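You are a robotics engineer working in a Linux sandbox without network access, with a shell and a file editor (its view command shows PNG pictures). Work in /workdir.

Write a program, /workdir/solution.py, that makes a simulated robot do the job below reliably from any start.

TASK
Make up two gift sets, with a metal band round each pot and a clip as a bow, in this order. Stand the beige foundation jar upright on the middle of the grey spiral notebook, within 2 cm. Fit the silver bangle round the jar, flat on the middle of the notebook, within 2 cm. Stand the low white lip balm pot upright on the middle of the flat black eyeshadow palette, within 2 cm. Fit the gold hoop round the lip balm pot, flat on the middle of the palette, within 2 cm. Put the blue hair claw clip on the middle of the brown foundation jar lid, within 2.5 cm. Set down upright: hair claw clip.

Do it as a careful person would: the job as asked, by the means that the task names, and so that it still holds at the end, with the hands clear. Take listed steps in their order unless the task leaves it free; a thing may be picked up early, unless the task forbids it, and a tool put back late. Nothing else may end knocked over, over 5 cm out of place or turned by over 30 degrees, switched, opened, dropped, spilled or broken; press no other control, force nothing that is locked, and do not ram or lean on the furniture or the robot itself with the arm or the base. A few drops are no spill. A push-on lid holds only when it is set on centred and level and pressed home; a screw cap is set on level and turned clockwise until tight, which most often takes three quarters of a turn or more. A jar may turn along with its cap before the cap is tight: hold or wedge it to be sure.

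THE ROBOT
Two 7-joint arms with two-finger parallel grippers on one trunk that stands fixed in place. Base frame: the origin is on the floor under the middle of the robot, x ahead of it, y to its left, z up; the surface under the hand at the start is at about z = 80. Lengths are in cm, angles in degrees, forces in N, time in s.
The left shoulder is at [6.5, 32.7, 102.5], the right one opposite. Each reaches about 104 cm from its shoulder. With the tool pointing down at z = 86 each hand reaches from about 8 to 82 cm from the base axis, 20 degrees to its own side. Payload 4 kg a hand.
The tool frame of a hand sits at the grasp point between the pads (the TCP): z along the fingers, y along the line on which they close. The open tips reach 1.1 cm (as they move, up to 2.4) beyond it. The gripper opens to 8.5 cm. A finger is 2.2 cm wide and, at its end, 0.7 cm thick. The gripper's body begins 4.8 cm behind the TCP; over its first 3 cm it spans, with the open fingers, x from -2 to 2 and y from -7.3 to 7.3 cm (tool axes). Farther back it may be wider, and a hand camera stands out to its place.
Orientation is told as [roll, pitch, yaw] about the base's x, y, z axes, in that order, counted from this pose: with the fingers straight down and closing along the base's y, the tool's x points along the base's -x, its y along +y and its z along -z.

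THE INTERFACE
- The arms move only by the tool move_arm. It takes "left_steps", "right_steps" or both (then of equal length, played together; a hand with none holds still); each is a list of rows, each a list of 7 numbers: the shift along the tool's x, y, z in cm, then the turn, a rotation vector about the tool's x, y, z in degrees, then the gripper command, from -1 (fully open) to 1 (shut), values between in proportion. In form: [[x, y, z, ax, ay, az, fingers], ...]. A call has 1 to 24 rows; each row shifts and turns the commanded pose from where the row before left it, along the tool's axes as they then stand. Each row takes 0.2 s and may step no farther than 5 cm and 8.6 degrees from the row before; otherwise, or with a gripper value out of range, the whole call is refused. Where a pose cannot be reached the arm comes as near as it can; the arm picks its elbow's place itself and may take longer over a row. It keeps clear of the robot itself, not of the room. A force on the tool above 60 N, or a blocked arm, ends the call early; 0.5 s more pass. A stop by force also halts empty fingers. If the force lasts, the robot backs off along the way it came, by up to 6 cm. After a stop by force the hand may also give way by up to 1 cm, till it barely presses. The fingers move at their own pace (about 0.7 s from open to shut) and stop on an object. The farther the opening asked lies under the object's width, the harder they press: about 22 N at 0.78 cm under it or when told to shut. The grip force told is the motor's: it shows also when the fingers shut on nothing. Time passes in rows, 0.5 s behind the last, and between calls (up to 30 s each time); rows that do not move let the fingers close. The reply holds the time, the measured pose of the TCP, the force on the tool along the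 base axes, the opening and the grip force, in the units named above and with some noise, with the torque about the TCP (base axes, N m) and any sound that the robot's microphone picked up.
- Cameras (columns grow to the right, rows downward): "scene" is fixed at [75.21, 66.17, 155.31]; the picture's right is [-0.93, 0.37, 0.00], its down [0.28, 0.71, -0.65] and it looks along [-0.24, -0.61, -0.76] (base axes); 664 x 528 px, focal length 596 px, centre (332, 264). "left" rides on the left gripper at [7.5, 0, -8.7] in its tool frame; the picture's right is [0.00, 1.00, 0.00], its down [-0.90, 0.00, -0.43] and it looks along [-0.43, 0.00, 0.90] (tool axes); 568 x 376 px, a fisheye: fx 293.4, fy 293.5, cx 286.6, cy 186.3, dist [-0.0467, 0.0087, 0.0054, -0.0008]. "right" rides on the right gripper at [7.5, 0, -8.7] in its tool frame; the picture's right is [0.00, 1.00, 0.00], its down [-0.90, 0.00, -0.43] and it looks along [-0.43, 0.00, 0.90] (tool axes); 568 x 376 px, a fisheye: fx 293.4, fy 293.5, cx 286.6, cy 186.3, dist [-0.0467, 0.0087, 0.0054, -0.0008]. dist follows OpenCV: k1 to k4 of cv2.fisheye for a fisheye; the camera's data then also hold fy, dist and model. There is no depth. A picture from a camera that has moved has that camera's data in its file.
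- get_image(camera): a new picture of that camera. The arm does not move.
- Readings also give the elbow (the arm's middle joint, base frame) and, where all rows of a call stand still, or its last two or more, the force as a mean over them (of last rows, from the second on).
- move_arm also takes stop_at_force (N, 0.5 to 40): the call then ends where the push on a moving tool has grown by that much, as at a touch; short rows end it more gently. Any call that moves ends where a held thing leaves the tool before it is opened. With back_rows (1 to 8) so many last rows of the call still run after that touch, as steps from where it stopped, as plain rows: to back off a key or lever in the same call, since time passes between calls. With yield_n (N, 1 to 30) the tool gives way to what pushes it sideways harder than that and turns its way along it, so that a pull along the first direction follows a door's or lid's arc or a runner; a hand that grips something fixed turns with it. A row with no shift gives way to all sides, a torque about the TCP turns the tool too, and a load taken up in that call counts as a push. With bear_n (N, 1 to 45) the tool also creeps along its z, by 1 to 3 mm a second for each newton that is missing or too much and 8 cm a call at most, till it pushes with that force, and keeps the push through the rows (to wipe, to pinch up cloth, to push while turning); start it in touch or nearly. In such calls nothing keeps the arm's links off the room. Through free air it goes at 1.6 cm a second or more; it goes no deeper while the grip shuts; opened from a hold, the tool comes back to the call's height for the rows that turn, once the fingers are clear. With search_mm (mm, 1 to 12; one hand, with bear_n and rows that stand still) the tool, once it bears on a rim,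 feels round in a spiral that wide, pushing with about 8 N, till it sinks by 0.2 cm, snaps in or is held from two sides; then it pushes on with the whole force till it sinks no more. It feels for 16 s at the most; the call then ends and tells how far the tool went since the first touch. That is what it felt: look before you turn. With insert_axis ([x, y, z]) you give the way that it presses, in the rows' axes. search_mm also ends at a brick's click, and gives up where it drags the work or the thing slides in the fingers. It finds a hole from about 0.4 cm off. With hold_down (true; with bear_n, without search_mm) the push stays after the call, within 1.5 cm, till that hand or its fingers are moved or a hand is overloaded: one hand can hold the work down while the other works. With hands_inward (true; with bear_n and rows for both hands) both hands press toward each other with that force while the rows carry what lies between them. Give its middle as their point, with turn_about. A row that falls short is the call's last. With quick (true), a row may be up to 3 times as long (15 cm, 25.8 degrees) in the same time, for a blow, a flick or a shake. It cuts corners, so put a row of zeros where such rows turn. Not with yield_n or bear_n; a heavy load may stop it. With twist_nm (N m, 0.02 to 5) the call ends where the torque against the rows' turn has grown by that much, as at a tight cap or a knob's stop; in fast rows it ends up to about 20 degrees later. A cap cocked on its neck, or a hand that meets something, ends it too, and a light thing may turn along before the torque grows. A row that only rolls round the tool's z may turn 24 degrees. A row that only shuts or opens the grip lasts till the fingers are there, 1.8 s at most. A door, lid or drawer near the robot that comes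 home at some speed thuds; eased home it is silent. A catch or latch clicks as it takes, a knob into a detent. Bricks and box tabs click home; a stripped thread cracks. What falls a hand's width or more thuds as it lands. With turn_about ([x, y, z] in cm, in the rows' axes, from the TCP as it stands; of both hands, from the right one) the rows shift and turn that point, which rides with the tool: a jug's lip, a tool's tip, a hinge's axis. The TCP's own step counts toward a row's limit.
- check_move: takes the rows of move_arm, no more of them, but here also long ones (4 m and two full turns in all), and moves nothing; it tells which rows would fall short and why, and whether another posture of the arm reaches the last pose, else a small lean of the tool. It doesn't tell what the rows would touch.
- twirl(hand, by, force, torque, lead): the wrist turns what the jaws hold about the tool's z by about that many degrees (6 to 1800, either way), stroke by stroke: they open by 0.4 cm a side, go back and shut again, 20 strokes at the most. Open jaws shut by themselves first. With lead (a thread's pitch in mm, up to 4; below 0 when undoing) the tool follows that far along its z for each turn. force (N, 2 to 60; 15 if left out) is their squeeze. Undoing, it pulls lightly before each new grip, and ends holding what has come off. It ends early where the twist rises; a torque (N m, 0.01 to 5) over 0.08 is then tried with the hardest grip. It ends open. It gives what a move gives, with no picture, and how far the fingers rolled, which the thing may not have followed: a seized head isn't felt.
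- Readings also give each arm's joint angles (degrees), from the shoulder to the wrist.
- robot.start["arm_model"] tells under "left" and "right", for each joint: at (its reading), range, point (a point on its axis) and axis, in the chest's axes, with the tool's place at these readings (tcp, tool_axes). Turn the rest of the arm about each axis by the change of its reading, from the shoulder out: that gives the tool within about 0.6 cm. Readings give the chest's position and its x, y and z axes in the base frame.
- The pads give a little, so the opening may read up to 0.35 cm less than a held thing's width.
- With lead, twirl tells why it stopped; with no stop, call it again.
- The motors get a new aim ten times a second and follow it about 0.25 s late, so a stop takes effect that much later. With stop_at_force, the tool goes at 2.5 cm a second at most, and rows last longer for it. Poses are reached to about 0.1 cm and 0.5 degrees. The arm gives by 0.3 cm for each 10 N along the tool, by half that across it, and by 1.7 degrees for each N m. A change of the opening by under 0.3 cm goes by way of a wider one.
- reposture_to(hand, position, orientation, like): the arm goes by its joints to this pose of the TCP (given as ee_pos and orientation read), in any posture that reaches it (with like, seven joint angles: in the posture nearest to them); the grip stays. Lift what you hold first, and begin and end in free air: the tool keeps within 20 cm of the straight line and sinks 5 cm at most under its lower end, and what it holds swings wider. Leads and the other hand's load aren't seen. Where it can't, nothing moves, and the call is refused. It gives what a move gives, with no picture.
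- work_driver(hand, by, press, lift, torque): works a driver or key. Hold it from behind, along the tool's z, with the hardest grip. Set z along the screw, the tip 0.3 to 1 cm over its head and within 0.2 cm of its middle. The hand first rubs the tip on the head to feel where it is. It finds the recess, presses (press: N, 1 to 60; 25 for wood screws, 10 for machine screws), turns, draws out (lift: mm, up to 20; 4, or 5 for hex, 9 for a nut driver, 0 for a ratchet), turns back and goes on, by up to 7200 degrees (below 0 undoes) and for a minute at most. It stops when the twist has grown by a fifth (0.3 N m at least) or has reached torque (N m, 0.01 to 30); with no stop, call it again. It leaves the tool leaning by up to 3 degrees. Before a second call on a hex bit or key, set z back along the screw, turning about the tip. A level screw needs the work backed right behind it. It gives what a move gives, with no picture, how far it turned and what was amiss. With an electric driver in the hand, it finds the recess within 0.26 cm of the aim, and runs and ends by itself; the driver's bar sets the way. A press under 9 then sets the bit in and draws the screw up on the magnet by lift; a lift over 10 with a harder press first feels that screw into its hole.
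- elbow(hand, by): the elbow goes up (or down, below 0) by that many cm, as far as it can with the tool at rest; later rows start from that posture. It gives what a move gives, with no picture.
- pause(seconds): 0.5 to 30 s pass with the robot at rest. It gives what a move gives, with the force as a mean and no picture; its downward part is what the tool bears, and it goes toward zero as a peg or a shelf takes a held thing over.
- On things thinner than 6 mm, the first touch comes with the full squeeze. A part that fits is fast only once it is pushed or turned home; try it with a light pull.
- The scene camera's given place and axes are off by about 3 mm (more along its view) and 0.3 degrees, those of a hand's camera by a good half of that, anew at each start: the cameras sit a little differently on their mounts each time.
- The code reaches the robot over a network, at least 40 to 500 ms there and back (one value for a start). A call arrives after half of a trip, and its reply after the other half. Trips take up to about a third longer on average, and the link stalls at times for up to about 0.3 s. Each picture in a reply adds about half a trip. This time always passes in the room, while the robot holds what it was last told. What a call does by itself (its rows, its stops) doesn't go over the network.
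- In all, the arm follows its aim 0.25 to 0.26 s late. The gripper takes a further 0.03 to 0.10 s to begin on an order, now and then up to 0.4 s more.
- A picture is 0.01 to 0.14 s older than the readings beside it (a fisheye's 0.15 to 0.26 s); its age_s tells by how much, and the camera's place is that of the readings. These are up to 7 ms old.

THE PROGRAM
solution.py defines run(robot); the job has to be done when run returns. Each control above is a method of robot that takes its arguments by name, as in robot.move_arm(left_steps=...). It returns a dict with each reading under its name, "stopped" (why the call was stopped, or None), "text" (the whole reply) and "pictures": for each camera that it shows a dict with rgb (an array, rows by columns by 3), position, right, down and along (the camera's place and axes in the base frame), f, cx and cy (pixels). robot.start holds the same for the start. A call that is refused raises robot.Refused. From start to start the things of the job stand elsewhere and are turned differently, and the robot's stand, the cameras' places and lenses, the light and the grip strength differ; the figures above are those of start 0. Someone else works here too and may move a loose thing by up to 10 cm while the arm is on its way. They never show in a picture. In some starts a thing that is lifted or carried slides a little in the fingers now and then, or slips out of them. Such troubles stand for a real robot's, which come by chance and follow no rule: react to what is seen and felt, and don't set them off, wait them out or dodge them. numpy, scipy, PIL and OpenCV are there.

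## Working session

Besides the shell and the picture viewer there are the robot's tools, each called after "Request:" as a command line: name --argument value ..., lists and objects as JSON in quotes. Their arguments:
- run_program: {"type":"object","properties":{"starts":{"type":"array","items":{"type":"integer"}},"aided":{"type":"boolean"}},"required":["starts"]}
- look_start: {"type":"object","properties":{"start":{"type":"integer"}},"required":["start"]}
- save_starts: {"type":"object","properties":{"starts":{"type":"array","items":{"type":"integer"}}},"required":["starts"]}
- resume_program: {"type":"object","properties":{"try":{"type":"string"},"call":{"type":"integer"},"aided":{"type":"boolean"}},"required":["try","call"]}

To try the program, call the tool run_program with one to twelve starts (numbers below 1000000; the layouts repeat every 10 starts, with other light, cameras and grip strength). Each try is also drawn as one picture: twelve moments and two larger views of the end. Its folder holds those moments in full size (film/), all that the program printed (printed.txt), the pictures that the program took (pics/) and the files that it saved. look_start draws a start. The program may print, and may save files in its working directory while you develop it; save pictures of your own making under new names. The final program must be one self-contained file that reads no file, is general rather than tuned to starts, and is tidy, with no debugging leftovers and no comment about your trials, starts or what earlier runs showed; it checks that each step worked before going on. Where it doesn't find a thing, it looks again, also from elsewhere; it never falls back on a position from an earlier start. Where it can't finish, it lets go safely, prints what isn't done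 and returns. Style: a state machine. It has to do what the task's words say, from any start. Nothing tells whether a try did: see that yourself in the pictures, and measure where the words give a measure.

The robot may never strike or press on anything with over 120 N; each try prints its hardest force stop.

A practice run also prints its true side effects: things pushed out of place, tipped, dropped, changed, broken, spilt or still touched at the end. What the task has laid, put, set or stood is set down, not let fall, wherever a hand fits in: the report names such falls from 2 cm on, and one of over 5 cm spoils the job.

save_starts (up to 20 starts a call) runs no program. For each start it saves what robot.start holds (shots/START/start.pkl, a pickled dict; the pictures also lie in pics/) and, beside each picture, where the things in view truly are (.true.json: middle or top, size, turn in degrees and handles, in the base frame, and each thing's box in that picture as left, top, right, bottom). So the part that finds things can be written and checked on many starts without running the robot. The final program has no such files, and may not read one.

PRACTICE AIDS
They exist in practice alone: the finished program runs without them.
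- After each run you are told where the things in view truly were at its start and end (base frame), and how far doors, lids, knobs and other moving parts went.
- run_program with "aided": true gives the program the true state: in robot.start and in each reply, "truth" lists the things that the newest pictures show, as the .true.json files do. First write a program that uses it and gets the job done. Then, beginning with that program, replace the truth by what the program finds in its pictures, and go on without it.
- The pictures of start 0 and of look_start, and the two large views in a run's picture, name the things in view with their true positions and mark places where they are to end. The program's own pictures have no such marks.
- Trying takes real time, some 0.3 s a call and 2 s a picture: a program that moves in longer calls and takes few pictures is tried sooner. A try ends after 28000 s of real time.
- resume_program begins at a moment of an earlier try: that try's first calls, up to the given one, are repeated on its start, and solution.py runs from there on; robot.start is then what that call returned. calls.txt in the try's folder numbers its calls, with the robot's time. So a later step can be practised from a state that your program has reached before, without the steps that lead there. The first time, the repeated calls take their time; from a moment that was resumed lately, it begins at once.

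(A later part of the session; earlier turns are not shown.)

```bash
cd /workdir/dev; cat src/d_job.py
```

```text
# ---------------------------------------------------------------------------- the arm

FINGERS_DOWN = np.diag([-1.0, 1.0, -1.0])
HOME = Stance(np.array([42.0, 30.0, 108.0]), 0.0, 35.0)
FIRST_HEADINGS = (0.0, -30.0, 30.0)
ROOMY = Stance(np.array([52.0, 30.0, 105.0]), 0.0, 0.0)
EASY_JOINTS = [0, 10, 0, 90, 0, 60, 0]
RIGHT_REST = np.array([28.0, -28.0, 108.0])
HOVER = 2.0

# foot: the thing's foot in the tool frame; tilt: of the hand when the thing is level;
# yaw: the thing's, from the hand's heading; width: the fingers' opening on it;
# sag: how far it may have slid down.
Hold = namedtuple('Hold', 'thing foot tilt yaw width sag', defaults=[0.0])


class Setback(Exception):
    """Something did not go as planned."""


class OutOfReach(Setback):
    """The arm has come to the end of a joint's range."""


class Arm:
    """One arm: turns poses into rows and keeps the newest readings."""

    def __init__(self, robot, side):
        self.robot, self.side = robot, side
        self.readings = robot.start
        self.opening = WIDEST
        self.aim = self.pose

    def read(self, name):
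        return self.readings[f'{self.side}_{name}']

    @property
    def pose(self):
        turn = Rotation.from_euler('xyz', self.read('orientation'), degrees=True)
        return np.array(self.read('ee_pos')), turn.as_matrix() @ FINGERS_DOWN

    @property
    def stance(self):
        position, axes = self.pose
        heading = bearing(np.cross(UP, axes[:, 1]))
        return Stance(position, heading, np.degrees(np.arctan2(axes[2, 0], -axes[2, 2])))

    def row(self, shift=(0, 0, 0), turn=(0, 0, 0)):
        return [float(value) for value in (*shift, *turn, 1 - 2 * self.opening / WIDEST)]

    def send(self, rows, aim, **options):
        """Plays rows that end at the pose aim; returns why they were stopped, if they were."""
        self.readings = self.robot.move_arm(**{f'{self.side}_steps': rows}, **options)
        stopped, (position, axes) = self.readings['stopped'], self.pose
        short = np.linalg.norm(position - aim[0]) > 1.2 or (axes * aim[1]).sum(0).min() < cos(5)
        self.aim = self.pose if stopped or short else aim
        if short and not stopped:
            raise OutOfReach('the arm falls short of its goal')
        return stopped

    def play(self, poses, pace, **options):
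        """Goes through (position, axes) poses by at most pace cm a row."""
        rows, aims, (here, current) = [], [], self.aim
        for position, axes in poses:
            shift = position - here
            turn = Rotation.from_matrix(current.T @ axes).as_rotvec(degrees=True)
            count = int(np.ceil(max(np.linalg.norm(shift) / pace, np.linalg.norm(turn) / 8.2, 1)))
            for _ in range(count):
                rows.append(self.row(current.T @ shift / count, turn / count))
                here = here + shift / count
                current = current @ Rotation.from_rotvec(turn / count, degrees=True).as_matrix()
                aims.append((here, current))
        for first in range(0, len(rows), 24):
            stopped = self.send(rows[first:first + 24], aims[first:first + 24][-1], **options)
            if stopped:
                return stopped
        return None

    def go(self, *stances, pace=3.5):
        """Goes through stances in free air."""
        stopped = self.play([(stance.position, stance.axes) for stance in stances], pace)
        if stopped:
            raise Setback(stopped)

    def go_exactly(self, stance):
        """Goes to a stance in free air, and makes up for a miss once."""
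        for allowed in (0.35, 0.6):
            self.go(stance, pace=1.0)
            if np.linalg.norm(self.stance.position - stance.position) < allowed:
                return
            self.aim = self.pose
        raise OutOfReach('the arm falls short of its goal')

    def rise(self, by):
        self.go(self.stance.moved(by * UP), pace=1.2)

    def lower(self, z, pace):
        """Goes straight down to a height; tells whether a touch ended that sooner."""
        stopped = self.play([(at_height(self.aim[0], z), self.aim[1])], pace, stop_at_force=3)
        if stopped and 'left the tool' in stopped:
            raise Setback(stopped)
        return bool(stopped)

    def set_fingers(self, opening):
        if opening != self.opening:
            self.opening = opening
            self.send([self.row()], self.aim)

    def swing_to(self, stance):
        """Goes to a stance by the joints, so as to be there in an easy posture."""
        angles = Rotation.from_matrix(stance.axes @ FINGERS_DOWN).as_euler('xyz', degrees=True)
        self.readings = self.robot.reposture_to(hand=self.side, position=stance.position.tolist(),
                                                orientation=angles.tolist(), like=EASY_JOINTS)
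        self.aim = self.pose

    def keep_elbow_up(self):
        if abs(self.read('joint angles')[2]) > 25:
            with suppress(self.robot.Refused):
                self.readings = self.robot.elbow(hand=self.side, by=30)

    @property
    def twisted(self):
        """Whether the shoulder or the wrist has flipped over, or a joint is near its end."""
        angles = self.read('joint angles')
        return angles[5] < -10 or any(np.abs(angles) > (150, 115, 90, 142, 150, 110, 155))

    def settle(self):
        self.readings = self.robot.pause(seconds=0.5)

    @property
    def holding(self):
        return self.read('grasp_force') > 1.5 or self.read('width') > self.opening + 0.4

    def picture(self, cast=None):
        """A picture of the hand's camera; the hand rests first, since pictures come late."""
        self.settle()
        picture = self.robot.get_image(camera=self.side)['pictures'][self.side]
        return View(picture, self.stance, self.read('width'), cast)


# ---------------------------------------------------------------------------- the job

class State(Enum):
    PREPARE = auto()
    SURVEY = auto()
    CHOOSE = auto()
    FIND = auto()
    APPROACH = auto()
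    SLIDE_OUT = auto()
    GRIP = auto()
    CARRY = auto()
    AIM = auto()
    PUT = auto()
    CHECK = auto()
    RECOVER = auto()
    LAY_DOWN = auto()
    LEAVE = auto()
    END = auto()


class Job:
    """The state machine. Each state is the method of its name and returns the next state."""

    MOST_TRIES = 12
    MOST_SETBACKS = 35

    def __init__(self, robot):
        self.robot = robot
        self.arm, self.other_arm = Arm(robot, 'left'), Arm(robot, 'right')
        self.camera_offset, self.colour_cast = np.zeros(3), None
        self.table = self.world = self.step = self.stance = self.hold = self.haul = None
        self.views, self.failed_headings = [], []
        self.tries = Counter()
        self.finished, self.missing, self.fallen = set(), set(), set()
        self.setbacks = self.repeats = 0

    def run(self):
        state = State.PREPARE
        while state is not State.END:
            try:
                state = getattr(self, state.name.lower())()
            except (Setback, self.robot.Refused) as setback:
                print(f'Setback in {state.name}: {setback}')
                self.setbacks += 1
                if state is State.LEAVE:
                    break
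                state, most = ((State.RECOVER, self.MOST_SETBACKS) if self.world
                               else (State.PREPARE, len(FIRST_HEADINGS)))
                if self.setbacks >= most:
                    state = State.LEAVE
        for step in STEPS:
            if step not in self.finished:
                print(f'Not done: {step.words}.')
        if self.finished == set(STEPS):
            print('Both gift sets are made up.')

    def in_place(self, step):
        return (step.thing not in self.fallen and not self.missing & {step.thing, step.host}
                and self.world.in_place(step))

    def repeat(self, state, complaint):
        """Goes back to a state, though not for ever."""
        self.repeats += 1
        if self.repeats > 4:
            raise Setback(complaint)
        return state

    # -- moving and looking

    def travel(self, goal):
        """Takes the empty hand to a stance; a twisted arm is first unwound where it has room."""
        if self.arm.twisted:
            try:
                self.follow_route(ROOMY)
            except OutOfReach:
                self.arm.rise(ROOMY.position[2] - self.arm.stance.position[2])
            self.arm.swing_to(ROOMY)
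        self.follow_route(goal)

    def follow_route(self, goal):
        """Takes the hand, and what it holds, to a stance by a free way."""
        start = self.arm.stance
        load = (self.load_hull() - start.position) @ start.axes if self.hold else None
        way = self.world.route(start, goal, hand_points(self.arm.read('width')), load)
        climbing = 1.2 if self.hold else 2.0
        if way[0].position[2] > start.position[2] + 0.5:
            self.arm.go(way[0], pace=climbing)
            self.check_hold()
        if self.hold:
            self.carry_along(way)
            self.arm.go(goal, pace=climbing)
        elif way[-1].position[2] > goal.position[2] + 0.5:
            self.arm.go(*way)
            self.arm.go(goal, pace=climbing)
        else:
            self.arm.go(*way[:-1], goal)
        self.check_hold()
        self.arm.keep_elbow_up()

    def carry_along(self, way):
        """Follows a way but comes down only by feel, since the load may have slid unnoticed."""
        leg, level = [], self.arm.stance.position[2]
        for stance in way:
            z = stance.position[2]
            level = max(level, z)
            leg.append(stance.moved((level - z) * UP))
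            if stance is way[-1] or level > z + 0.5:
                self.arm.go(*leg, pace=2.3)
                self.check_hold()
                if stance is not way[-1] and self.arm.lower(z, 0.5):
                    raise Setback(f'the {self.hold.thing.name} hangs low in the fingers')
                leg, level = [], z

    def look(self):
        view = self.arm.picture(self.colour_cast)
        view.correct(self.camera_offset)
        return view

    def glance(self, point, earlier=(), height=24):
        """Looks down on a point from a place that the earlier views did not have."""
        self.travel(self.world.viewpoint(point, height, self.arm.opening, self.arm.stance.heading,
                                         [view.origin for view in earlier]))
        view = self.look()
        self.world.carve(view)
        return view

    def sweep_stances(self):
        """Stances along the table's front edge, as far as the arm reaches, from left to right."""
        stances = []
        for along in np.arange(13, (self.table.high - self.table.low)[0] + 13, 12):
            position = self.table.point(along, -2) + 23 * UP
            stance = min((Stance(position, self.table.heading + 5, tilt) for tilt in (35, 30, 42)),
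                         key=Stance.strain)
            if stance.strain() < 2:
                stances.append(stance)
        return stances[::-1]

    def look_over_back(self):
        depth = (self.table.high - self.table.low)[1]
        return [self.glance(self.table.point(along, 0.7 * depth), height=30) for along in (16, 32)]

    def search_table(self, things, views):
        """Looks for things all over the part of the table that the views cover."""
        centre = np.mean([view.origin for view in views], 0) + 12 * toward(self.table.heading)
        for thing in things:
            if self.world.search(thing, views, centre, 42):
                self.missing.discard(thing)
            else:
                self.missing.add(thing)

    def seek(self, thing):
        """Finds a thing afresh: from up to five sides where it last was, then everywhere."""
        self.views = []
        while thing in self.world.places and len(self.views) < 5:
            self.views.append(self.glance(self.world.places[thing].foot, self.views))
            if len(self.views) == 3:
                self.world.confirm_neighbours(thing, self.views)
            if self.world.track(thing, self.views, lost=thing in self.missing):
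                self.missing.discard(thing)
                return
        self.views = []
        for stance in self.sweep_stances():
            self.travel(stance.moved(-2 * (self.tries[self.step] % 3) * UP))
            self.views.append(self.look())
        self.views += self.look_over_back()
        self.search_table([thing], self.views)
        if thing in self.missing and thing in self.world.glimpses:
            self.world.note(thing, self.world.glimpses[thing])
            self.missing.discard(thing)
        if thing in self.missing:
            self.tries[self.step] += 2
            raise Setback(f'the {thing.name} is not to be seen')

    def read_clasp(self, views):
        """Takes the direction of its clasp as the yaw of the step's thing, if that is a band."""
        thing = self.step.thing
        place = self.world.places[thing]
        if thing.form == 'band' and not place.leans:
            self.world.note(thing, place._replace(yaw=clasp_direction(thing, views, place.foot)))

    # -- holding

    def load_place(self):
        stance = self.arm.stance
        up = -stance._replace(tilt=stance.tilt - self.hold.tilt).axes[:, 2]
        return Place(stance.placed(self.hold.foot), stance.heading + self.hold.yaw, up=up)

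    def load_hull(self):
        hull = self.load_place().hull(self.hold.thing)
        return np.vstack([hull, hull - self.hold.sag * UP])

    def check_hold(self):
        if not self.hold:
            return
        thing, width = self.hold.thing, self.arm.read('width')
        if not self.arm.holding:
            raise Setback(f'the {thing.name} has slipped out')
        if abs(width - self.hold.width) > 0.4:
            self.hold = self.hold._replace(width=width)
            raise Setback(f'the {thing.name} has slid in the fingers')

    def measure_band(self, view):
        """Corrects the hold by how the view shows the band to lie in the fingers."""
        stance, foot = self.arm.stance, self.load_place().foot
        sightings = {}
        for pitch in range(-30, 31, 10):
            plane = Stance(None, stance.heading, pitch).axes.T * [[1], [-1], [-1]]
            sightings[pitch] = best_match(self.hold.thing, [view], foot, 0.9, 0.05, [0], axes=plane)
        pitch = max(sightings, key=lambda angle: sightings[angle].score * (1 - abs(angle) / 80))
        if sightings[pitch].score < 0.15:
            raise Setback(f'the {self.hold.thing.name} lies askew in the fingers')
        foot = stance.axes.T @ (sightings[pitch].foot - stance.position)
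        self.hold = self.hold._replace(foot=foot, tilt=self.hold.tilt - pitch)

    def target(self):
        """Where the foot of the step's thing belongs."""
        return at_height(self.world.top(self.step.host), self.world.top(self.step.seat)[2])

    def set_down(self, stance):
        """Lowers the load onto its seat and lets go; False if the seat is not felt as expected."""
        thing, z = self.hold.thing, stance.position[2]
        if thing.form == 'band':
            if self.arm.lower(z + 0.9, 0.5):
                return False
            # A band is let go just above its seat, since the fingertips reach as deep as it does.
            self.arm.lower(z + 0.2, 0.25)
        elif not self.arm.lower(z - 2, 0.25):
            return False
        self.check_hold()
        place = self.load_place()
        self.arm.set_fingers(thing.grip.opening)
        seat = stance.placed(self.hold.foot)[2]
        self.world.note(thing, Place(at_height(place.foot, seat), place.yaw))
        self.fallen.discard(thing)
        self.hold = None
        self.arm.rise(3)
        return True

    # -- states

    def prepare(self):
        with suppress(OutOfReach):
            self.other_arm.play([(RIGHT_REST, self.other_arm.aim[1])], 4.0)
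        self.arm.swing_to(HOME._replace(heading=FIRST_HEADINGS[self.setbacks]))
        self.views = [self.arm.picture()]
        self.table = Table(self.views)
        return State.SURVEY

    def survey(self):
        for stance in self.sweep_stances():
            self.arm.go(stance)
            self.views.append(self.arm.picture())
        self.camera_offset = camera_offset(self.views)
        self.colour_cast = np.median([view.cast for view in self.views], 0)
        for view in self.views:
            view.correct(self.camera_offset)
        self.table = Table(self.views)
        self.world = World(self.table)
        for view in self.views:
            self.world.carve(view)
        self.search_table([NOTEBOOK, PALETTE], self.views)
        self.views += self.look_over_back()
        self.table = self.world.table = Table(self.views)
        for view in self.views[-2:]:
            self.world.carve(view)
        self.search_table([thing for thing in THINGS if thing not in self.world.places], self.views)
        return State.CHOOSE

    def choose(self):
        self.finished = {step for step in self.finished if self.in_place(step)}
        for step in STEPS:
            ready = all(other in self.finished for other in STEPS if other.thing is step.host)
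            if ready and step not in self.finished and self.tries[step] < self.MOST_TRIES:
                self.step, self.repeats = step, 0
                self.tries[step] += 1
                return State.FIND
        return State.LEAVE

    def find(self):
        thing, host = self.step.thing, self.step.host
        if host in self.missing or host not in self.world.places:
            self.seek(host)
            return State.CHOOSE
        self.arm.set_fingers(thing.grip.opening)
        self.seek(thing)
        self.read_clasp(self.views[-1:])
        return State.CHECK if self.in_place(self.step) else State.APPROACH

    def approach(self):
        thing = self.step.thing
        stance, cost = self.world.grasp(thing, self.world.top(self.step.host), self.failed_headings)
        before = self.world.places[thing]
        if cost > 7 and thing.form == 'band' and not before.leans:
            self.haul = self.world.haul(thing)
            if self.haul.cost < min(cost - 3, 15):
                return State.SLIDE_OUT
        if cost > 12:
            raise Setback(f'the hand has no room to grip the {thing.name}')
        self.travel(stance.moved(max(3, thing.height - thing.grip.gap + 1.5) * UP))
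        if before.leans or self.world.encircles(self.step):
            # From so close by, the camera would not show it well.
            self.stance = stance
            return State.GRIP
        if thing.height > 3 and self.arm.lower(stance.position[2] + 3, 0.5):
            raise Setback(f'the fingers met something above the {thing.name}')
        view = self.look()
        if not self.world.confirm(thing, [view]):
            raise Setback(f'the {thing.name} is no longer where it was')
        if apart(self.world.places[thing].foot, before.foot) > 0.6:
            self.views = [view]
            self.read_clasp(self.views)
            return self.repeat(State.APPROACH, f'the {thing.name} does not stay in its place')
        self.read_clasp([self.views[-1], view])
        place = self.world.places[thing]
        turn = (place.yaw - before.yaw + 15) % 30 - 15
        heading = stance.heading + (turn if thing.form == 'band' else turn / 2)
        self.stance = grasp_stance(thing, place.foot, heading, stance.tilt)
        return State.GRIP

    def slide_out(self):
        band = self.step.thing
        first, last, end, _ = self.haul
        self.arm.set_fingers(NARROW)
        self.travel(first.moved(2 * UP))
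        self.arm.lower(first.position[2] - 0.5, 0.25)
        z = self.arm.stance.position[2]
        if z > first.position[2] + 0.5:
            raise Setback(f'the fingers met something above the {band.name}')
        stopped = self.arm.play([(at_height(last.position, z), last.axes)], 0.5, stop_at_force=8)
        self.world.places[band] = Place(end)
        if stopped:
            raise Setback(stopped)
        self.arm.rise(4)
        return State.CHOOSE

    def grip(self):
        thing, z = self.step.thing, self.stance.position[2]
        place, band = self.world.places[thing], thing.form == 'band'
        self.failed_headings.append(self.stance.heading)
        self.arm.go_exactly(self.stance.moved((1.5 if band else 3) * UP))
        self.arm.lower(z - 0.5 if band else z, 0.5)
        if self.arm.stance.position[2] > z + (0.4 if place.leans else 0.6):
            complaint = f'the fingers met something beside the {thing.name}'
            if not (band and place.leans):
                raise Setback(complaint)
            self.arm.rise(1)
            self.stance = self.stance.moved(0.5 * place.downhill)
            return self.repeat(State.GRIP, complaint)
        self.arm.set_fingers(thing.width - (1.5 if band else 1.0))
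        width, stance = self.arm.read('width'), self.arm.stance
        if not self.arm.holding or abs(width - thing.width) > (0.9 if place.leans else 0.5):
            raise Setback(f'the fingers missed the {thing.name}')
        if band and not place.leans and width > thing.width - 0.11 and self.repeats < 2:
            # The fingers sit on two corners of the wire, where it can twist out.
            self.arm.set_fingers(thing.grip.opening)
            self.arm.rise(1.5)
            self.stance = grasp_stance(thing, place.foot, stance.heading + 12, self.stance.tilt)
            return self.repeat(State.GRIP, f'the {thing.name} offers no sound grip')
        foot = stance.axes.T @ (place.foot - stance.position) * [1, 0, 1]
        tilt = self.stance.tilt - place.pitch(stance.heading)
        self.hold = Hold(thing, foot, tilt, place.yaw - stance.heading, width)
        self.repeats, self.failed_headings = 0, []
        # A band that has fallen round its pot has only to be lifted a little and set down by hand.
        onward = State.PUT if self.world.encircles(self.step) else State.CARRY
        del self.world.places[thing]
        return State.LAY_DOWN if place.leans else onward

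    def carry(self):
        thing, host, foot = self.step.thing, self.step.host, self.target()
        # A clip would hide its host from the camera, so the hand first stops short of it.
        entry = (5.5 if thing.form == 'clip' else 0, self.world.top(host)[2] - foot[2] + HOVER)
        self.stance = self.world.setting(self.hold, foot, entry, self.arm.stance.heading, [host])
        self.follow_route(self.stance.backed(*entry))
        return State.AIM

    def aim(self):
        thing, host, before = self.step.thing, self.step.host, self.target()
        view = self.look()
        self.check_hold()
        if thing.form == 'band':
            self.measure_band(view)
        else:
            view = view.without([self.load_hull()])
        if not self.world.confirm(host, [view]) and host.form == 'pot':
            self.missing.add(host)
            raise Setback(f'the {host.name} is no longer where it was')
        if apart(self.target(), before) > 1 or self.hold.tilt != self.stance.tilt:
            return self.repeat(State.CARRY, f'the {thing.name} cannot be lined up')
        return State.PUT

    def put(self):
        thing, foot = self.step.thing, self.target()
        stance = Stance.bringing(self.hold.foot, foot, self.stance.heading, self.hold.tilt)
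        top = self.world.top(self.step.host)[2]
        above = stance.moved((HOVER + (top - foot[2]) * (self.load_place().foot[2] > top)) * UP)
        self.arm.go_exactly(above)
        self.check_hold()
        if self.set_down(stance):
            return State.CHECK
        self.arm.go(above, pace=1.0)
        return self.repeat(State.CARRY, f'the {thing.name} does not go into its place')

    def check(self):
        thing, host, seat = self.step[:3]
        self.seek(thing)
        # The clip hides the lid that it stands on; the bangle tells if the jar has been pushed.
        for other in (BANGLE, NOTEBOOK) if thing is CLIP else {host, seat}:
            if other in self.world.places:
                self.world.track(other, self.views)
        if self.in_place(self.step):
            self.finished.add(self.step)
        return State.CHOOSE

    def recover(self):
        self.arm.settle()
        if self.hold and self.arm.holding:
            sag = self.hold.sag + (0.3 if self.hold.thing.form == 'band' else 2.5)
            self.hold = self.hold._replace(sag=min(sag, 4.0))
            return State.LAY_DOWN
        if self.hold:
            self.world.places[self.hold.thing] = Place(at_height(self.load_place().foot, TABLE))
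            self.fallen.add(self.hold.thing)
            self.hold = None
        elif self.arm.holding:
            self.arm.set_fingers(self.step.thing.grip.opening)
        if self.step and self.step not in self.finished:
            self.missing.add(self.step.thing)
        with suppress(Setback):
            self.arm.rise(np.clip(TABLE + 12 - self.arm.stance.position[2], 0, 8))
        return State.CHOOSE

    def lay_down(self):
        thing, level = self.hold.thing, self.hold._replace(tilt=np.clip(self.hold.tilt, -10, 45))
        foot = self.world.free_spot(thing, self.load_place().foot)
        foot += thing.radius * sin(abs(level.tilt - self.hold.tilt)) * UP
        entry = (0, HOVER + self.hold.sag)
        stance = self.world.setting(level, foot, entry, self.arm.stance.heading, [])
        self.follow_route(stance.backed(*entry))
        if not self.set_down(stance) and not self.set_down(self.arm.stance):
            raise Setback(f'the {thing.name} cannot be laid down')
        self.missing.add(thing)
        return State.CHOOSE

    def leave(self):
        if self.hold and self.arm.holding:
            with suppress(Setback):
                self.arm.lower(TABLE, 0.4)
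            self.arm.set_fingers(self.hold.thing.grip.opening)
        self.hold = None
        if self.world:
            self.follow_route(HOME)
        return State.END


def run(robot):
    Job(robot).run()
```

```bash
cd /workdir/dev; cat src/a_base.py; cat src/b_see.py
```

```text
"""Makes up two gift sets: each a pot on a flat base with a metal band round it, and a clip.

The left arm does the work. Its hand camera finds the table, maps what stands on it and finds
the things of the job. A state machine then takes each step through finding, gripping, carrying,
putting and checking. Lengths are in cm, angles in degrees, places in the robot's base frame.
"""
import copy
import itertools
from collections import Counter, namedtuple
from contextlib import suppress
from enum import Enum, auto

import cv2
import numpy as np
from scipy import ndimage, sparse
from scipy.spatial.transform import Rotation

UP = np.array([0.0, 0.0, 1.0])
TABLE = 80.0


# ---------------------------------------------------------------------------- geometry

def ramp(x, low, high):
    """0 at low, 1 at high, straight in between and flat beyond."""
    return np.clip((x - low) / (high - low), 0, 1)


def sin(angle):
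    return np.sin(np.radians(angle))


def cos(angle):
    return np.cos(np.radians(angle))


def toward(heading):
    return np.array([cos(heading), sin(heading), 0.0])


def bearing(vector):
    return np.degrees(np.arctan2(vector[..., 1], vector[..., 0]))


def apart(a, b):
    """The distance between points as seen from above."""
    return np.linalg.norm((a - b)[..., :2], axis=-1)


def at_height(point, z):
    return np.array([point[0], point[1], z])


def tipped_axes(up):
    """The room's axes, as rows, after the shortest turn that takes its z to up."""
    x, y, z = np.moveaxis(up, -1, 0)
    rows = [[1 - x * x / (1 + z), -x * y / (1 + z), -x],
            [-x * y / (1 + z), 1 - y * y / (1 + z), -y], [x, y, z]]
    return np.moveaxis(np.array(rows), (0, 1), (-2, -1))


def lattice(centre, half, step, axes=np.eye(3)):
    """A grid of points round centre, in the plane of the first two rows of axes."""
    a, b = (np.arange(-round(h / step), round(h / step) + 1) * step
            for h in np.broadcast_to(half, 2))
    return (centre + a[:, None, None] * axes[0] + b[None, :, None] * axes[1]).astype(np.float32)


def box_points(box, step):
    """Points on the faces of a box (x0, x1, y0, y1, z0, z1)."""
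    low, high = np.array(box[::2]), np.array(box[1::2])
    lines = [np.linspace(a, b, int(np.ceil((b - a) / step)) + 1) for a, b in zip(low, high)]
    points = np.stack(np.meshgrid(*lines, indexing='ij'), -1).reshape(-1, 3)
    return points[((points == low) | (points == high)).any(1)]


# ---------------------------------------------------------------------------- the things
# A colour is told from a pixel's lightness and its red and blue excess over green.

def maroon(light, red, blue):
    return (ramp(red, 0.08, 0.25) * ramp(light, 0.65, 0.45) * ramp(blue, -0.25, -0.1)
            * ramp(blue - 0.4 * red, 0.08, 0.0))


def white(light, red, blue):
    return ramp(light, 0.4, 0.7) * ramp(np.hypot(red, blue), 0.14, 0.07)


def pale_blue(light, red, blue):
    bluer_than_ground = ramp(blue - max(np.median(blue), 0), 0.04, 0.1)
    return (bluer_than_ground * ramp(blue, 0.06, 0.13) * ramp(red - 0.1 * blue, 0.03, -0.01)
            * ramp(red, -0.14, -0.09) * ramp(light, 0.12, 0.25))


def slate(light, red, blue):
    return (ramp(blue - red, 0.01, 0.045) * ramp(blue - red, 0.25, 0.17) * ramp(red, 0.04, 0.01)
            * ramp(light, 0.25, 0.35) * ramp(light, 0.92, 0.82))


def black(light, red, blue):
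    return ramp(light, 0.5, 0.28) * ramp(np.hypot(red, blue), 0.25, 0.12)


def gold(light, red, blue):
    return ramp(red - blue, 0.06, 0.25) * ramp(blue, -0.02, -0.08)


def silver(light, red, blue):
    return ramp(np.hypot(red, blue), 0.14, 0.07) * ramp(light, 0.97, 0.85)


# face: the height of the outline that is seen; blind: the share of an outline's score that does
# not hang on colour (for glare); sure: the least score of a sighting; rim: what sticks out round
# the outline; inset: how far inside the outline a close view shows the edge.
Looks = namedtuple('Looks', 'colour face blind sure rim inset', defaults=[0.0, 0.0])
# opening: of the fingers before the grip; depth: of the grip behind the fingertips;
# gap: between the fingertips and what the thing stands on; tilts: of the hand, best first.
Grip = namedtuple('Grip', 'opening depth gap tilts')


class Thing(namedtuple('Thing', 'name form length width height looks grip', defaults=[None])):
    """A thing of the job. Its place is the middle of its foot; its length lies along its yaw."""

    @property
    def round(self):
        return self.form in ('pot', 'band')

    @property
    def radius(self):
        return self.width / 2 if self.round else np.hypot(self.length, self.width) / 2

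    def outside(self, offsets, yaw):
        """How far points, given from the middle, lie outside the outline."""
        x, y = offsets[..., 0], offsets[..., 1]
        if self.round:
            return np.hypot(x, y) - self.radius
        return np.maximum(abs(x * cos(yaw) + y * sin(yaw)) - self.length / 2,
                          abs(y * cos(yaw) - x * sin(yaw)) - self.width / 2)

    def hull(self, yaw):
        """Points round the foot and the top, given from the middle of the foot."""
        rays = np.array([toward(angle) for angle in range(0, 360, 10)])
        if self.round:
            foot = rays * self.radius
        else:
            scale = np.maximum(abs(rays @ toward(yaw)) / self.length,
                               abs(rays @ toward(yaw + 90)) / self.width)
            foot = rays / (2 * scale[:, None])
        return np.vstack([foot, foot + self.height * UP])


NOTEBOOK = Thing('spiral notebook', 'mat', 22.2, 17.1, 1.1, Looks(slate, 1.1, 0.2, 0.3, 1.1))
PALETTE = Thing('eyeshadow palette', 'mat', 11.0, 7.0, 1.5, Looks(black, 1.4, 0.2, 0.22, 0.2))
JAR = Thing('foundation jar', 'pot', 4.7, 4.7, 6.0, Looks(maroon, 5.9, 0.5, 0.3),
            Grip(6.0, 1.5, 3.0, (32, 38, 26, 20, 44)))
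POT = Thing('lip balm pot', 'pot', 4.5, 4.5, 2.6, Looks(white, 2.5, 0.0, 0.28, inset=0.1),
            Grip(5.6, 1.1, 0.35, (38, 32, 26, 20, 44)))
BANGLE = Thing('bangle', 'band', 7.4, 7.4, 0.5, Looks(silver, 0.25, 0.75, 0.28, inset=0.06),
               Grip(8.5, 0.0, 0.0, (0, 5, 10, 15, 20, 25, 30, 35, 40)))
HOOP = Thing('hoop', 'band', 6.0, 6.0, 0.3, Looks(gold, 0.15, 0.4, 0.25, inset=0.07),
             Grip(7.2, 0.0, 0.0, (0, 5, 10, 15, 20, 25, 30, 35, 40)))
CLIP = Thing('hair claw clip', 'clip', 4.1, 2.4, 3.2, Looks(pale_blue, 2.0, 0.0, 0.38),
             Grip(4.2, 1.2, 0.3, (15, 22, 8, 30, 38)))
THINGS = (NOTEBOOK, PALETTE, BANGLE, HOOP, JAR, CLIP, POT)

# host: what the thing goes on or round; seat: what it rests on; within: of the seat's middle.
Step = namedtuple('Step', 'thing host seat within words')
STEPS = (Step(JAR, NOTEBOOK, NOTEBOOK, 1.4, 'stand the foundation jar on the notebook'),
         Step(BANGLE, JAR, NOTEBOOK, 1.7, 'fit the bangle round the jar'),
         Step(POT, PALETTE, PALETTE, 1.4, 'stand the lip balm pot on the palette'),
         Step(HOOP, POT, PALETTE, 1.7, 'fit the hoop round the lip balm pot'),
         Step(CLIP, JAR, JAR, 1.5, 'put the hair claw clip on the lid of the jar'))


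class Place(namedtuple('Place', 'foot yaw score up', defaults=[0.0, 0.0, UP])):
    """Where a thing is, how well it was seen there, and which way its top faces."""

    @property
    def leans(self):
        return self.up[2] < cos(7)

    @property
    def downhill(self):
        return toward(bearing(self.up))

    def pitch(self, heading):
        """By how much the thing's side toward a heading is raised."""
        return np.degrees(np.arctan2(-self.up @ toward(heading), self.up[2]))

    def hull(self, thing):
        return self.foot + thing.hull(self.yaw) @ tipped_axes(self.up)


# ---------------------------------------------------------------------------- the hand

SHOULDER = np.array([6.5, 32.7, 102.5])
UPPER_ARM, FOREARM, WRIST_TO_TCP = 42.1, 31.4, 31.0
FARTHEST = 92
WIDEST, NARROW = 8.5, 0.5
CAMERA = np.array([7.5, 0.0, -8.7])
PALM = (-1.9, 1.9, -2.6, 2.6, -9.0, -4.8)
BULK = ((-3.8, 3.8, -3.8, 3.8, -14.0, -8.5), (-4.5, 4.5, -4.5, 4.5, -36.0, -14.0),
        (-5.4, -3.2, -1.5, 1.5, -12.2, -8.5), (3.7, 9.8, -1.3, 1.3, -11.8, -8.4),
        (3.7, 8.0, -4.5, 4.5, -16.5, -13.7))


def tip_depth(opening):
    """How far the fingertips reach beyond the TCP; they swing forward as they shut."""
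    return np.sqrt(5.75 ** 2 - (opening / 2 - 0.55) ** 2) - 3.32


def finger_boxes(opening):
    y, z = opening / 2, tip_depth(opening)
    one = [(-1.1, 1.1, y, y + 0.85, z - 1.9, z),
           (-1.1, 1.1, y, y + 1.3, z - 3.8, z - 1.9),
           (-1.9, 1.9, y + 0.4, y + 3.1, z - 5.6, z - 3.8),
           (-1.9, 1.9, 0.5 * y + 1.0, max(y + 3.1, 6.3), -9.0, z - 5.6)]
    return one + [(x0, x1, -y1, -y0, z0, z1) for x0, x1, y0, y1, z0, z1 in one] + [PALM]


def hand_points(opening):
    """Points all over the hand, its camera and the wrist, in the tool frame."""
    return np.vstack([box_points(box, 0.6) for box in finger_boxes(opening)]
                     + [box_points(box, 1.1) for box in BULK])


class Stance(namedtuple('Stance', 'position heading tilt')):
    """A pose of the hand: the fingers point down, tilted toward the heading, camera in front."""

    @property
    def axes(self):
        ahead = toward(self.heading)
        x = cos(self.tilt) * ahead + sin(self.tilt) * UP
        z = sin(self.tilt) * ahead - cos(self.tilt) * UP
        return np.column_stack([x, np.cross(z, x), z])

    @classmethod
    def bringing(cls, offset, point, heading, tilt):
        """The stance that brings a point of the tool frame to a point of the room."""
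        return cls(point - cls(None, heading, tilt).axes @ offset, heading, tilt)

    def moved(self, by):
        return self._replace(position=self.position + by)

    def backed(self, back, up):
        return self.moved(up * UP - back * toward(self.heading))

    def placed(self, points):
        return self.position + points @ self.axes.T

    def posture(self):
        """With the elbow up: the wrist's distance from the shoulder, the upper arm's lean from the
        upright, the wrist's bend, and the hand's heading from the arm's."""
        line = self.position - WRIST_TO_TCP * self.axes[:, 2] - SHOULDER
        span = np.linalg.norm(line, axis=-1)
        rise = np.degrees(np.arcsin(line[..., 2] / span))
        at_shoulder, at_wrist = (
            np.degrees(np.arccos(np.clip((a * a + span ** 2 - b * b) / (2 * a * span), -1, 1)))
            for a, b in ((UPPER_ARM, FOREARM), (FOREARM, UPPER_ARM)))
        slope, turn = rise - at_wrist, self.heading - bearing(line)
        bend = np.degrees(np.arccos(cos(slope) * cos(turn) * sin(self.tilt)
                                    - sin(slope) * cos(self.tilt)))
        return span, 90 - rise - at_shoulder, bend, turn

    def strain(self):
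        """A cost for being near the end of the reach or of the wrist's range."""
        span, _, bend, turn = self.posture()
        return (ramp(span, 68, 71.5) + 20 * np.maximum(span - 71.5, 0) + 20 * ramp(span, 31, 26)
                + ramp(bend, 25, 5) + 20 * ramp(bend, 100, 115) + 20 * ramp(abs(turn), 120, 160))

    def unease(self):
        """A cost for being near postures in which the shoulder or the wrist may flip over."""
        _, lean, bend, turn = self.posture()
        return 2 * ramp(lean, 20, 0) + 2 * ramp(bend, 30, 10) + 2 * ramp(abs(turn), 50, 110)


# ---------------------------------------------------------------------------- seeing

def blur(image, sigma):
    return cv2.GaussianBlur(image, (0, 0), sigma)


def shades(rgb):
    light = rgb.mean(-1)
    red, blue = ((rgb[..., k] - rgb[..., 1]) / (light + 0.03) for k in (0, 2))
    return light, red, blue


def colour_cast(pixels, level):
    """The camera's tint, from the bright and nearly grey pixels of a picture of the table."""
    light = pixels.mean(1)
    plain = (pixels.max(1) < 0.98) & (light > 0.8 * level) & (np.ptp(pixels, 1) < 0.15 * light)
    return np.median(pixels[plain] / light[plain, None], 0) if plain.sum() > 1000 else np.ones(3)


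class View:
    """A white-balanced picture of the hand camera; `clear` marks what nothing known hides."""

    def __init__(self, picture, stance, opening, cast):
        self.stance, self.opening = stance, opening
        self.origin = np.array(picture['position'], np.float32)
        self.axes = np.array([picture[key] for key in ('right', 'down', 'along')], np.float32)
        self.focal = np.array([picture['f'], picture['fy']], np.float32)
        self.centre = np.array([picture['cx'], picture['cy']], np.float32)
        self.distortion = [float(k) for k in picture['dist']]
        rgb = np.asarray(picture['rgb'], np.float32) / 255
        rows, columns = np.indices(rgb.shape[:2])
        self.clear = np.hypot(columns - self.centre[0], rows - self.centre[1]) < self.focal[0]
        fingers = [stance.placed(box_points(box, 1.0)) for box in finger_boxes(opening)]
        self.clear = self.without(fingers).clear
        pixels = rgb[self.clear]
        level = np.percentile(pixels.mean(1), 90)
        self.cast = colour_cast(pixels, level) if cast is None else cast
        balanced = np.minimum(rgb / (self.cast * level), 1).astype(np.float32)
        self.rgb = np.where(rgb > 0.98, balanced.max(-1, keepdims=True), balanced)

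    def pixel(self, points):
        rays = (np.asarray(points, np.float32) - self.origin) @ self.axes.T
        off_axis = np.hypot(rays[..., 0], rays[..., 1]) + 1e-6
        angle = np.minimum(np.arctan2(off_axis, rays[..., 2]), 1.5)
        square, (k1, k2, k3, k4) = angle * angle, self.distortion
        bent = angle * (1 + square * (k1 + square * (k2 + square * (k3 + square * k4))))
        return self.centre + self.focal * rays[..., :2] * (bent / off_axis)[..., None]

    def sample(self, image, points):
        pixels = self.pixel(points)
        return cv2.remap(image.astype(np.float32), pixels[..., 0], pixels[..., 1], cv2.INTER_LINEAR)

    def without(self, shapes):
        """This view with convex shapes, each given by points, masked out."""
        hidden = np.zeros(self.clear.shape, np.uint8)
        for shape in shapes:
            outline = cv2.convexHull(np.round(self.pixel(shape)).astype(np.int32))
            cv2.fillConvexPoly(hidden, outline, 1)
        view = copy.copy(self)
        view.clear = self.clear & (cv2.dilate(hidden, np.ones((7, 7), np.uint8)) == 0)
        return view

    def correct(self, offset):
        """Shifts the camera on its mount by an offset in the tool frame."""
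        self.origin = (self.origin + self.stance.axes @ offset).astype(np.float32)

    def bare_table(self, strict=False):
        """The pixels of large, even, white patches; if strict, of the largest alone."""
        light, red, blue = shades(blur(self.rgb, 0.8))
        dimmest, steepest = (0.68, 0.012) if strict else (0.62, 0.03)
        mask = (self.clear & (light > dimmest) & (np.hypot(red, blue) < 0.06)
                & (np.hypot(*np.gradient(light)) < steepest))
        labels, _ = ndimage.label(ndimage.binary_opening(mask, np.ones((3, 3))))
        areas = np.bincount(labels.ravel())
        areas[0] = 0
        return (areas >= max(300, areas.max() if strict else 0))[labels]


def camera_offset(views):
    """How the camera sits off its given place, from where it shows the fingers' edges."""
    across_sight = np.array([[0.79, 0, 0.61], [0, 1, 0]])
    offsets = lattice(np.zeros(3), 0.5, 0.02, across_sight).reshape(-1, 1, 3)
    contrast = 0
    for view in views:
        y, z = view.opening / 2, tip_depth(view.opening)
        edges = []
        for side in (1, -1):
            edges += [(x, side * y, z, 0, -side, 0) for x in np.linspace(-0.9, 0.6, 6)]
            edges += [(-1.1, side * y, z - d, 0, -side, 0) for d in np.linspace(0.4, 2.5, 4)]
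            edges += [(1.1, side * (y + d), z - 0.2, 1, 0, 0) for d in np.linspace(0.2, 0.6, 6)]
        points, outward = np.hsplit(np.array(edges), 2)
        beside, finger = (view.sample(view.rgb.mean(-1), view.stance.placed(points + d - offsets))
                          for d in (0.05 * outward, -0.05 * outward))
        contrast = contrast + np.maximum(beside - finger, 0).mean(1)
    weights = np.maximum(contrast - 0.93 * contrast.max(), 0)
    return weights @ offsets[:, 0] / weights.sum()


def edge_directions(image, sigma, spread):
    """Cosine and sine of twice the direction across the edges, fading where there are none."""
    gx, gy = np.gradient(blur(image, sigma), axis=(0, 1))
    straight, slanted, energy = (blur(product.sum(-1), spread) for product in
                                 (gx * gx - gy * gy, 2 * gx * gy, gx * gx + gy * gy))
    size = 2 * round(2.5 * max(sigma, spread)) + 1
    energy = cv2.dilate(energy, np.ones((size, size))) + 3 * (0.008 / sigma) ** 2
    return straight / energy, slanted / energy


def evidence(views, points, step, colour):
    """What views show on a lattice: two fields of edge direction, the colour, and what is seen."""
    total = np.zeros(points.shape[:2] + (4,), np.float32)
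    for view in views:
        distance = np.linalg.norm(points - view.origin, axis=-1)
        clear = (view.sample(view.clear, points) > 0.99).astype(np.float32)
        weight = cv2.erode(clear, np.ones((3, 3))) * (30 / distance) ** 2
        if not weight.any():
            continue
        grain = float(np.median(distance[weight > 0]) / view.focal[0])
        image = view.sample(blur(view.rgb, max(0.5, 0.4 * step / grain)), points)
        directions = edge_directions(image, max(grain / step, 0.7), 0.7)
        fields = (*directions, colour(*shades(image)), clear)
        total += np.dstack(fields) * weight[..., None]
    return [total[..., k] / (total[..., 3] + 1e-6) for k in range(4)]


def match(thing, fields, step, yaw):
    """For each point of a lattice, how well the evidence fits the thing with its middle there."""
    straight, slanted, colour, seen = fields
    distance = thing.outside(lattice(np.zeros(3), thing.radius + 1.3, step), yaw)
    nx, ny = np.gradient(distance / step)

    def line(at):
        return np.exp(-0.5 * ((distance - at) / (0.6 * step)) ** 2)

    def total(field, kernel):
        return cv2.filter2D(field, -1, kernel.astype(np.float32), borderType=cv2.BORDER_CONSTANT)

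    def count(kernel):
        return np.maximum(total(seen, kernel), 0.4 * kernel.sum())

    if thing.form == 'band':
        wire = thing.height
        rim = line(0.04) + line(-wire - 0.04)
        inner, outer = line(-wire / 2), line(0.5) + line(-wire - 0.5)
    else:
        rim, inner, outer = line(0), distance < 0, (distance > 0.2) & (distance < 1.2)
    inside, outside = (total(colour, kernel) / count(kernel) for kernel in (inner, outer))
    if thing.form == 'clip':
        return inside - outside
    edge = total(straight, rim * (nx * nx - ny * ny)) + total(slanted, rim * 2 * nx * ny)
    edge, blind = edge / count(rim), thing.looks.blind
    if thing.form == 'band':
        return edge * (blind + (1 - blind) * ramp(inside - outside, 0, 0.5))
    return edge * (blind + (1 - blind) * inside) + 0.2 * (inside - outside)


def best_match(thing, views, centre, half, step, yaws, allowed=None, axes=np.eye(3)):
    """The place, within half of centre in the plane of axes, at which the thing fits best."""
    border = int((thing.radius + 1.3) / step)
    feet = lattice(centre, half + border * step, step, axes)
    valid = np.pad(np.ones(np.array(feet.shape[:2]) - 2 * border, bool), border)
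    if allowed:
        valid &= allowed(feet)
    best = Place(centre, yaws[0], -1.0)
    if not valid.any():
        return best
    crop = tuple(slice(span.start - border, span.stop + border)
                 for span in ndimage.find_objects(valid.astype(int))[0])
    feet, valid = feet[crop], valid[crop]
    face = (thing.looks.face * axes[2]).astype(np.float32)
    fields = evidence(views, feet + face, step, thing.looks.colour)
    for yaw in yaws:
        scores = np.where(valid, match(thing, fields, step, yaw), -1)
        peak = np.unravel_index(scores.argmax(), scores.shape)
        if scores[peak] > best.score:
            best = Place(feet[peak].astype(float), yaw, float(scores[peak]))
    return best


def locate(thing, views, centre, half, allowed=None, yaw=None, up=UP):
    """Finds a thing that stands at the height of centre: first coarsely, then finely."""
    coarse, fine, turn = {'mat': (0.5, 0.15, 5), 'clip': (0.3, 0.06, 15)}.get(thing.form,
                                                                             (0.15, 0.05, 0))
    if thing.round:
        yaws, nudges = [yaw or 0], np.zeros(1)
    else:
        yaws = np.arange(0, 180, turn) if yaw is None else yaw + turn * np.arange(-2, 3)
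        nudges = turn * np.linspace(-0.8, 0.8, 9)
    axes = tipped_axes(up)
    place = best_match(thing, views, centre, half, coarse, yaws, allowed, axes)
    if place.score > 0:
        yaws = place.yaw + nudges
        place = best_match(thing, views, place.foot, 2 * coarse, fine, yaws, axes=axes)
    return place._replace(up=up)


def rims(thing, poses, z, level, count):
    """Points on circles round a round thing, at a level above its foot, for poses that may lean.

    poses: rows of x and y of the foot and x and y of the direction that the top faces.
    z: the height of the thing's lowest point.
    """
    wire = thing.height / 2 if thing.form == 'band' else 0
    lean = np.minimum(np.hypot(poses[:, 2], poses[:, 3]), 0.99)
    up = np.column_stack([poses[:, 2:], np.sqrt(1 - lean ** 2)])
    feet = np.column_stack([poses[:, :2], z + (thing.radius - wire) * lean + wire * (1 - up[:, 2])])
    rays = np.array([toward(angle) for angle in np.arange(count) * 360 / count])
    circle = (thing.radius - wire) * rays + level * UP
    return (feet[:, None] + circle @ tipped_axes(up)).astype(np.float32)


def normals(points):
    """The directions that circles face, from points on them."""
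    quarter = points.shape[-2] // 4
    a, b, c, d = np.moveaxis(points[..., ::quarter, :], -2, 0)
    up = np.cross(a - c, b - d)
    return up / np.linalg.norm(up, axis=-1, keepdims=True)


def fit_rim(thing, views, solids, poses, z):
    """Refines guesses at the pose of a round thing that may lean; gives the best place."""
    if not poses:
        return Place(np.zeros(3))
    colour, face, blind = thing.looks[:3]
    poses, sights = np.array(poses), []
    for view in views:
        spread = 0.27 * view.focal[0] / np.linalg.norm(view.origin - [*poses[0, :2], z])
        cover = np.max([~view.without([hull]).clear * hull[:, 2].max() for hull in solids]
                       + [~view.clear * 2 * TABLE], 0)
        tint = ramp(cv2.dilate(colour(*shades(view.rgb)), np.ones((3, 3))), 0, 0.6)
        edges = [field * (blind + (1 - blind) * tint)
                 for field in edge_directions(view.rgb, 1.0, spread)]
        sights.append(np.dstack([*edges, view.clear, cover]))

    def score(points):
        agreement = seen = 0
        for view, sight in zip(views, sights):
            straight, slanted, clear, cover = np.moveaxis(view.sample(sight, points), -1, 0)
            pixels, rays = view.pixel(points), view.origin - points.mean(1)
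            twice = 2 * bearing(np.roll(pixels, 1, 1) - np.roll(pixels, -1, 1))
            # Seen edge-on, a circle would fit any straight line.
            facing = abs((normals(points) * rays).sum(1)) / np.linalg.norm(rays, axis=1)
            clear = clear * (points[..., 2] > cover) * ramp(facing, 0.1, 0.4)[:, None]
            agreement += ((straight * cos(twice) - slanted * sin(twice)) * clear).mean(1)
            seen += clear.mean(1)
        return agreement / np.maximum(seen, 0.5 * len(views))

    chance = np.random.default_rng(0)
    for spread in (0.3, 0.2, 0.12, 0.07, 0.04, 0.0):
        parts = np.array_split(poses, len(poses) // 20000 + 1)
        scores = np.concatenate([score(rims(thing, part, z, face, 32)) for part in parts])
        best = poses[np.argsort(-scores)[:100]]
        jitter = chance.normal(0, spread, (3000, 4)) * (1, 1, 0.3, 0.3)
        poses = np.vstack([best, np.resize(best, jitter.shape) + jitter])
    points = rims(thing, best[:1], z, face, 4)[0].astype(float)
    up = normals(points)
    place = Place(points.mean(0) - face * up, 0.0, scores.max(), up)
    return place if place.leans else Place(at_height(points.mean(0), z), 0.0, place.score)


def clasp_direction(band, views, foot):
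    """The direction from a band's middle to the one spot where its wire looks different."""
    rays = np.array([toward(angle) for angle in range(0, 360, 2)])
    radii = band.radius - band.height / 2 + np.linspace(-1, 1, 15) * (band.height / 2 + 0.15)
    points = foot + band.looks.face * UP + rays[:, None] * radii[:, None]
    oddness = 0
    for view in views:
        strip = view.sample(view.rgb, points)
        before, after = (strip - np.roll(strip, shift, 0) for shift in (6, -6))
        odd = np.maximum(np.minimum(before, after), 0) - np.minimum(np.maximum(before, after), 0)
        clear = ndimage.minimum_filter1d(view.sample(view.clear, points).min(1), 13, mode='wrap')
        oddness = oddness + ndimage.uniform_filter1d(odd.mean((1, 2)), 3, mode='wrap') * clear
    return 2.0 * np.argmax(oddness)
```

```bash
cd /workdir/dev; cat t33.py; cat ed.py
```

```text
from t14 import *
from multiprocessing import Pool
def one(a):
    r,name,ks=a; th=[t for t in THINGS if t.name==name][0]
    L,W,mk=world_at(r,ks[0]); t=truth_in(L,ks,th); V=[mk(k) for k in ks]
    if t is None or th.name not in L[ks[0]]['places'] or len(ks)<3: return None
    c=np.array(L[ks[0]]['places'][th.name][0]); tc=np.array(t['centre'])
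    got=[]; f=sol.fit_rim
    def g(*a): p=f(*a); got.append(p); return p
    acc=[]; W.accept=lambda th,p,l:acc.append(p)
    sol.fit_rim=g; t0=time.time(); W.search_band(th,V[:3],c,14); sol.fit_rim=f; del W.accept
    d=lambda p:'%.2f %s t%.0f'%(p.score,np.round(p.foot+p.up*th.looks.face-tc,1).tolist(),np.degrees(np.arccos(p.up[2])))
    return '%s %s %s true %d | %s || hang %s %.0fs'%(r[2:],ks[0],name[-4:],t['tilt'],d(acc[0]),' '.join('%.2f'%p.score for p in got[4:]),time.time()-t0)
if __name__=='__main__':
    A=[(r,th.name,ks) for p in sys.argv[1:] for r,th,ks in cases(p) if th.form=='band']
    for l in Pool(2).imap(one,A):
        if l: print(l,flush=True)
def sub(f,a,b):
    f='/workdir/dev/src/'+f; s=open(f).read(); assert s.count(a)==1,(f,a,s.count(a)); open(f,'w').write(s.replace(a,b))
def between(f,a,b,new):
    f='/workdir/dev/src/'+f; s=open(f).read(); i=s.index(a); j=s.index(b,i); open(f,'w').write(s[:i]+new+s[j:])
```

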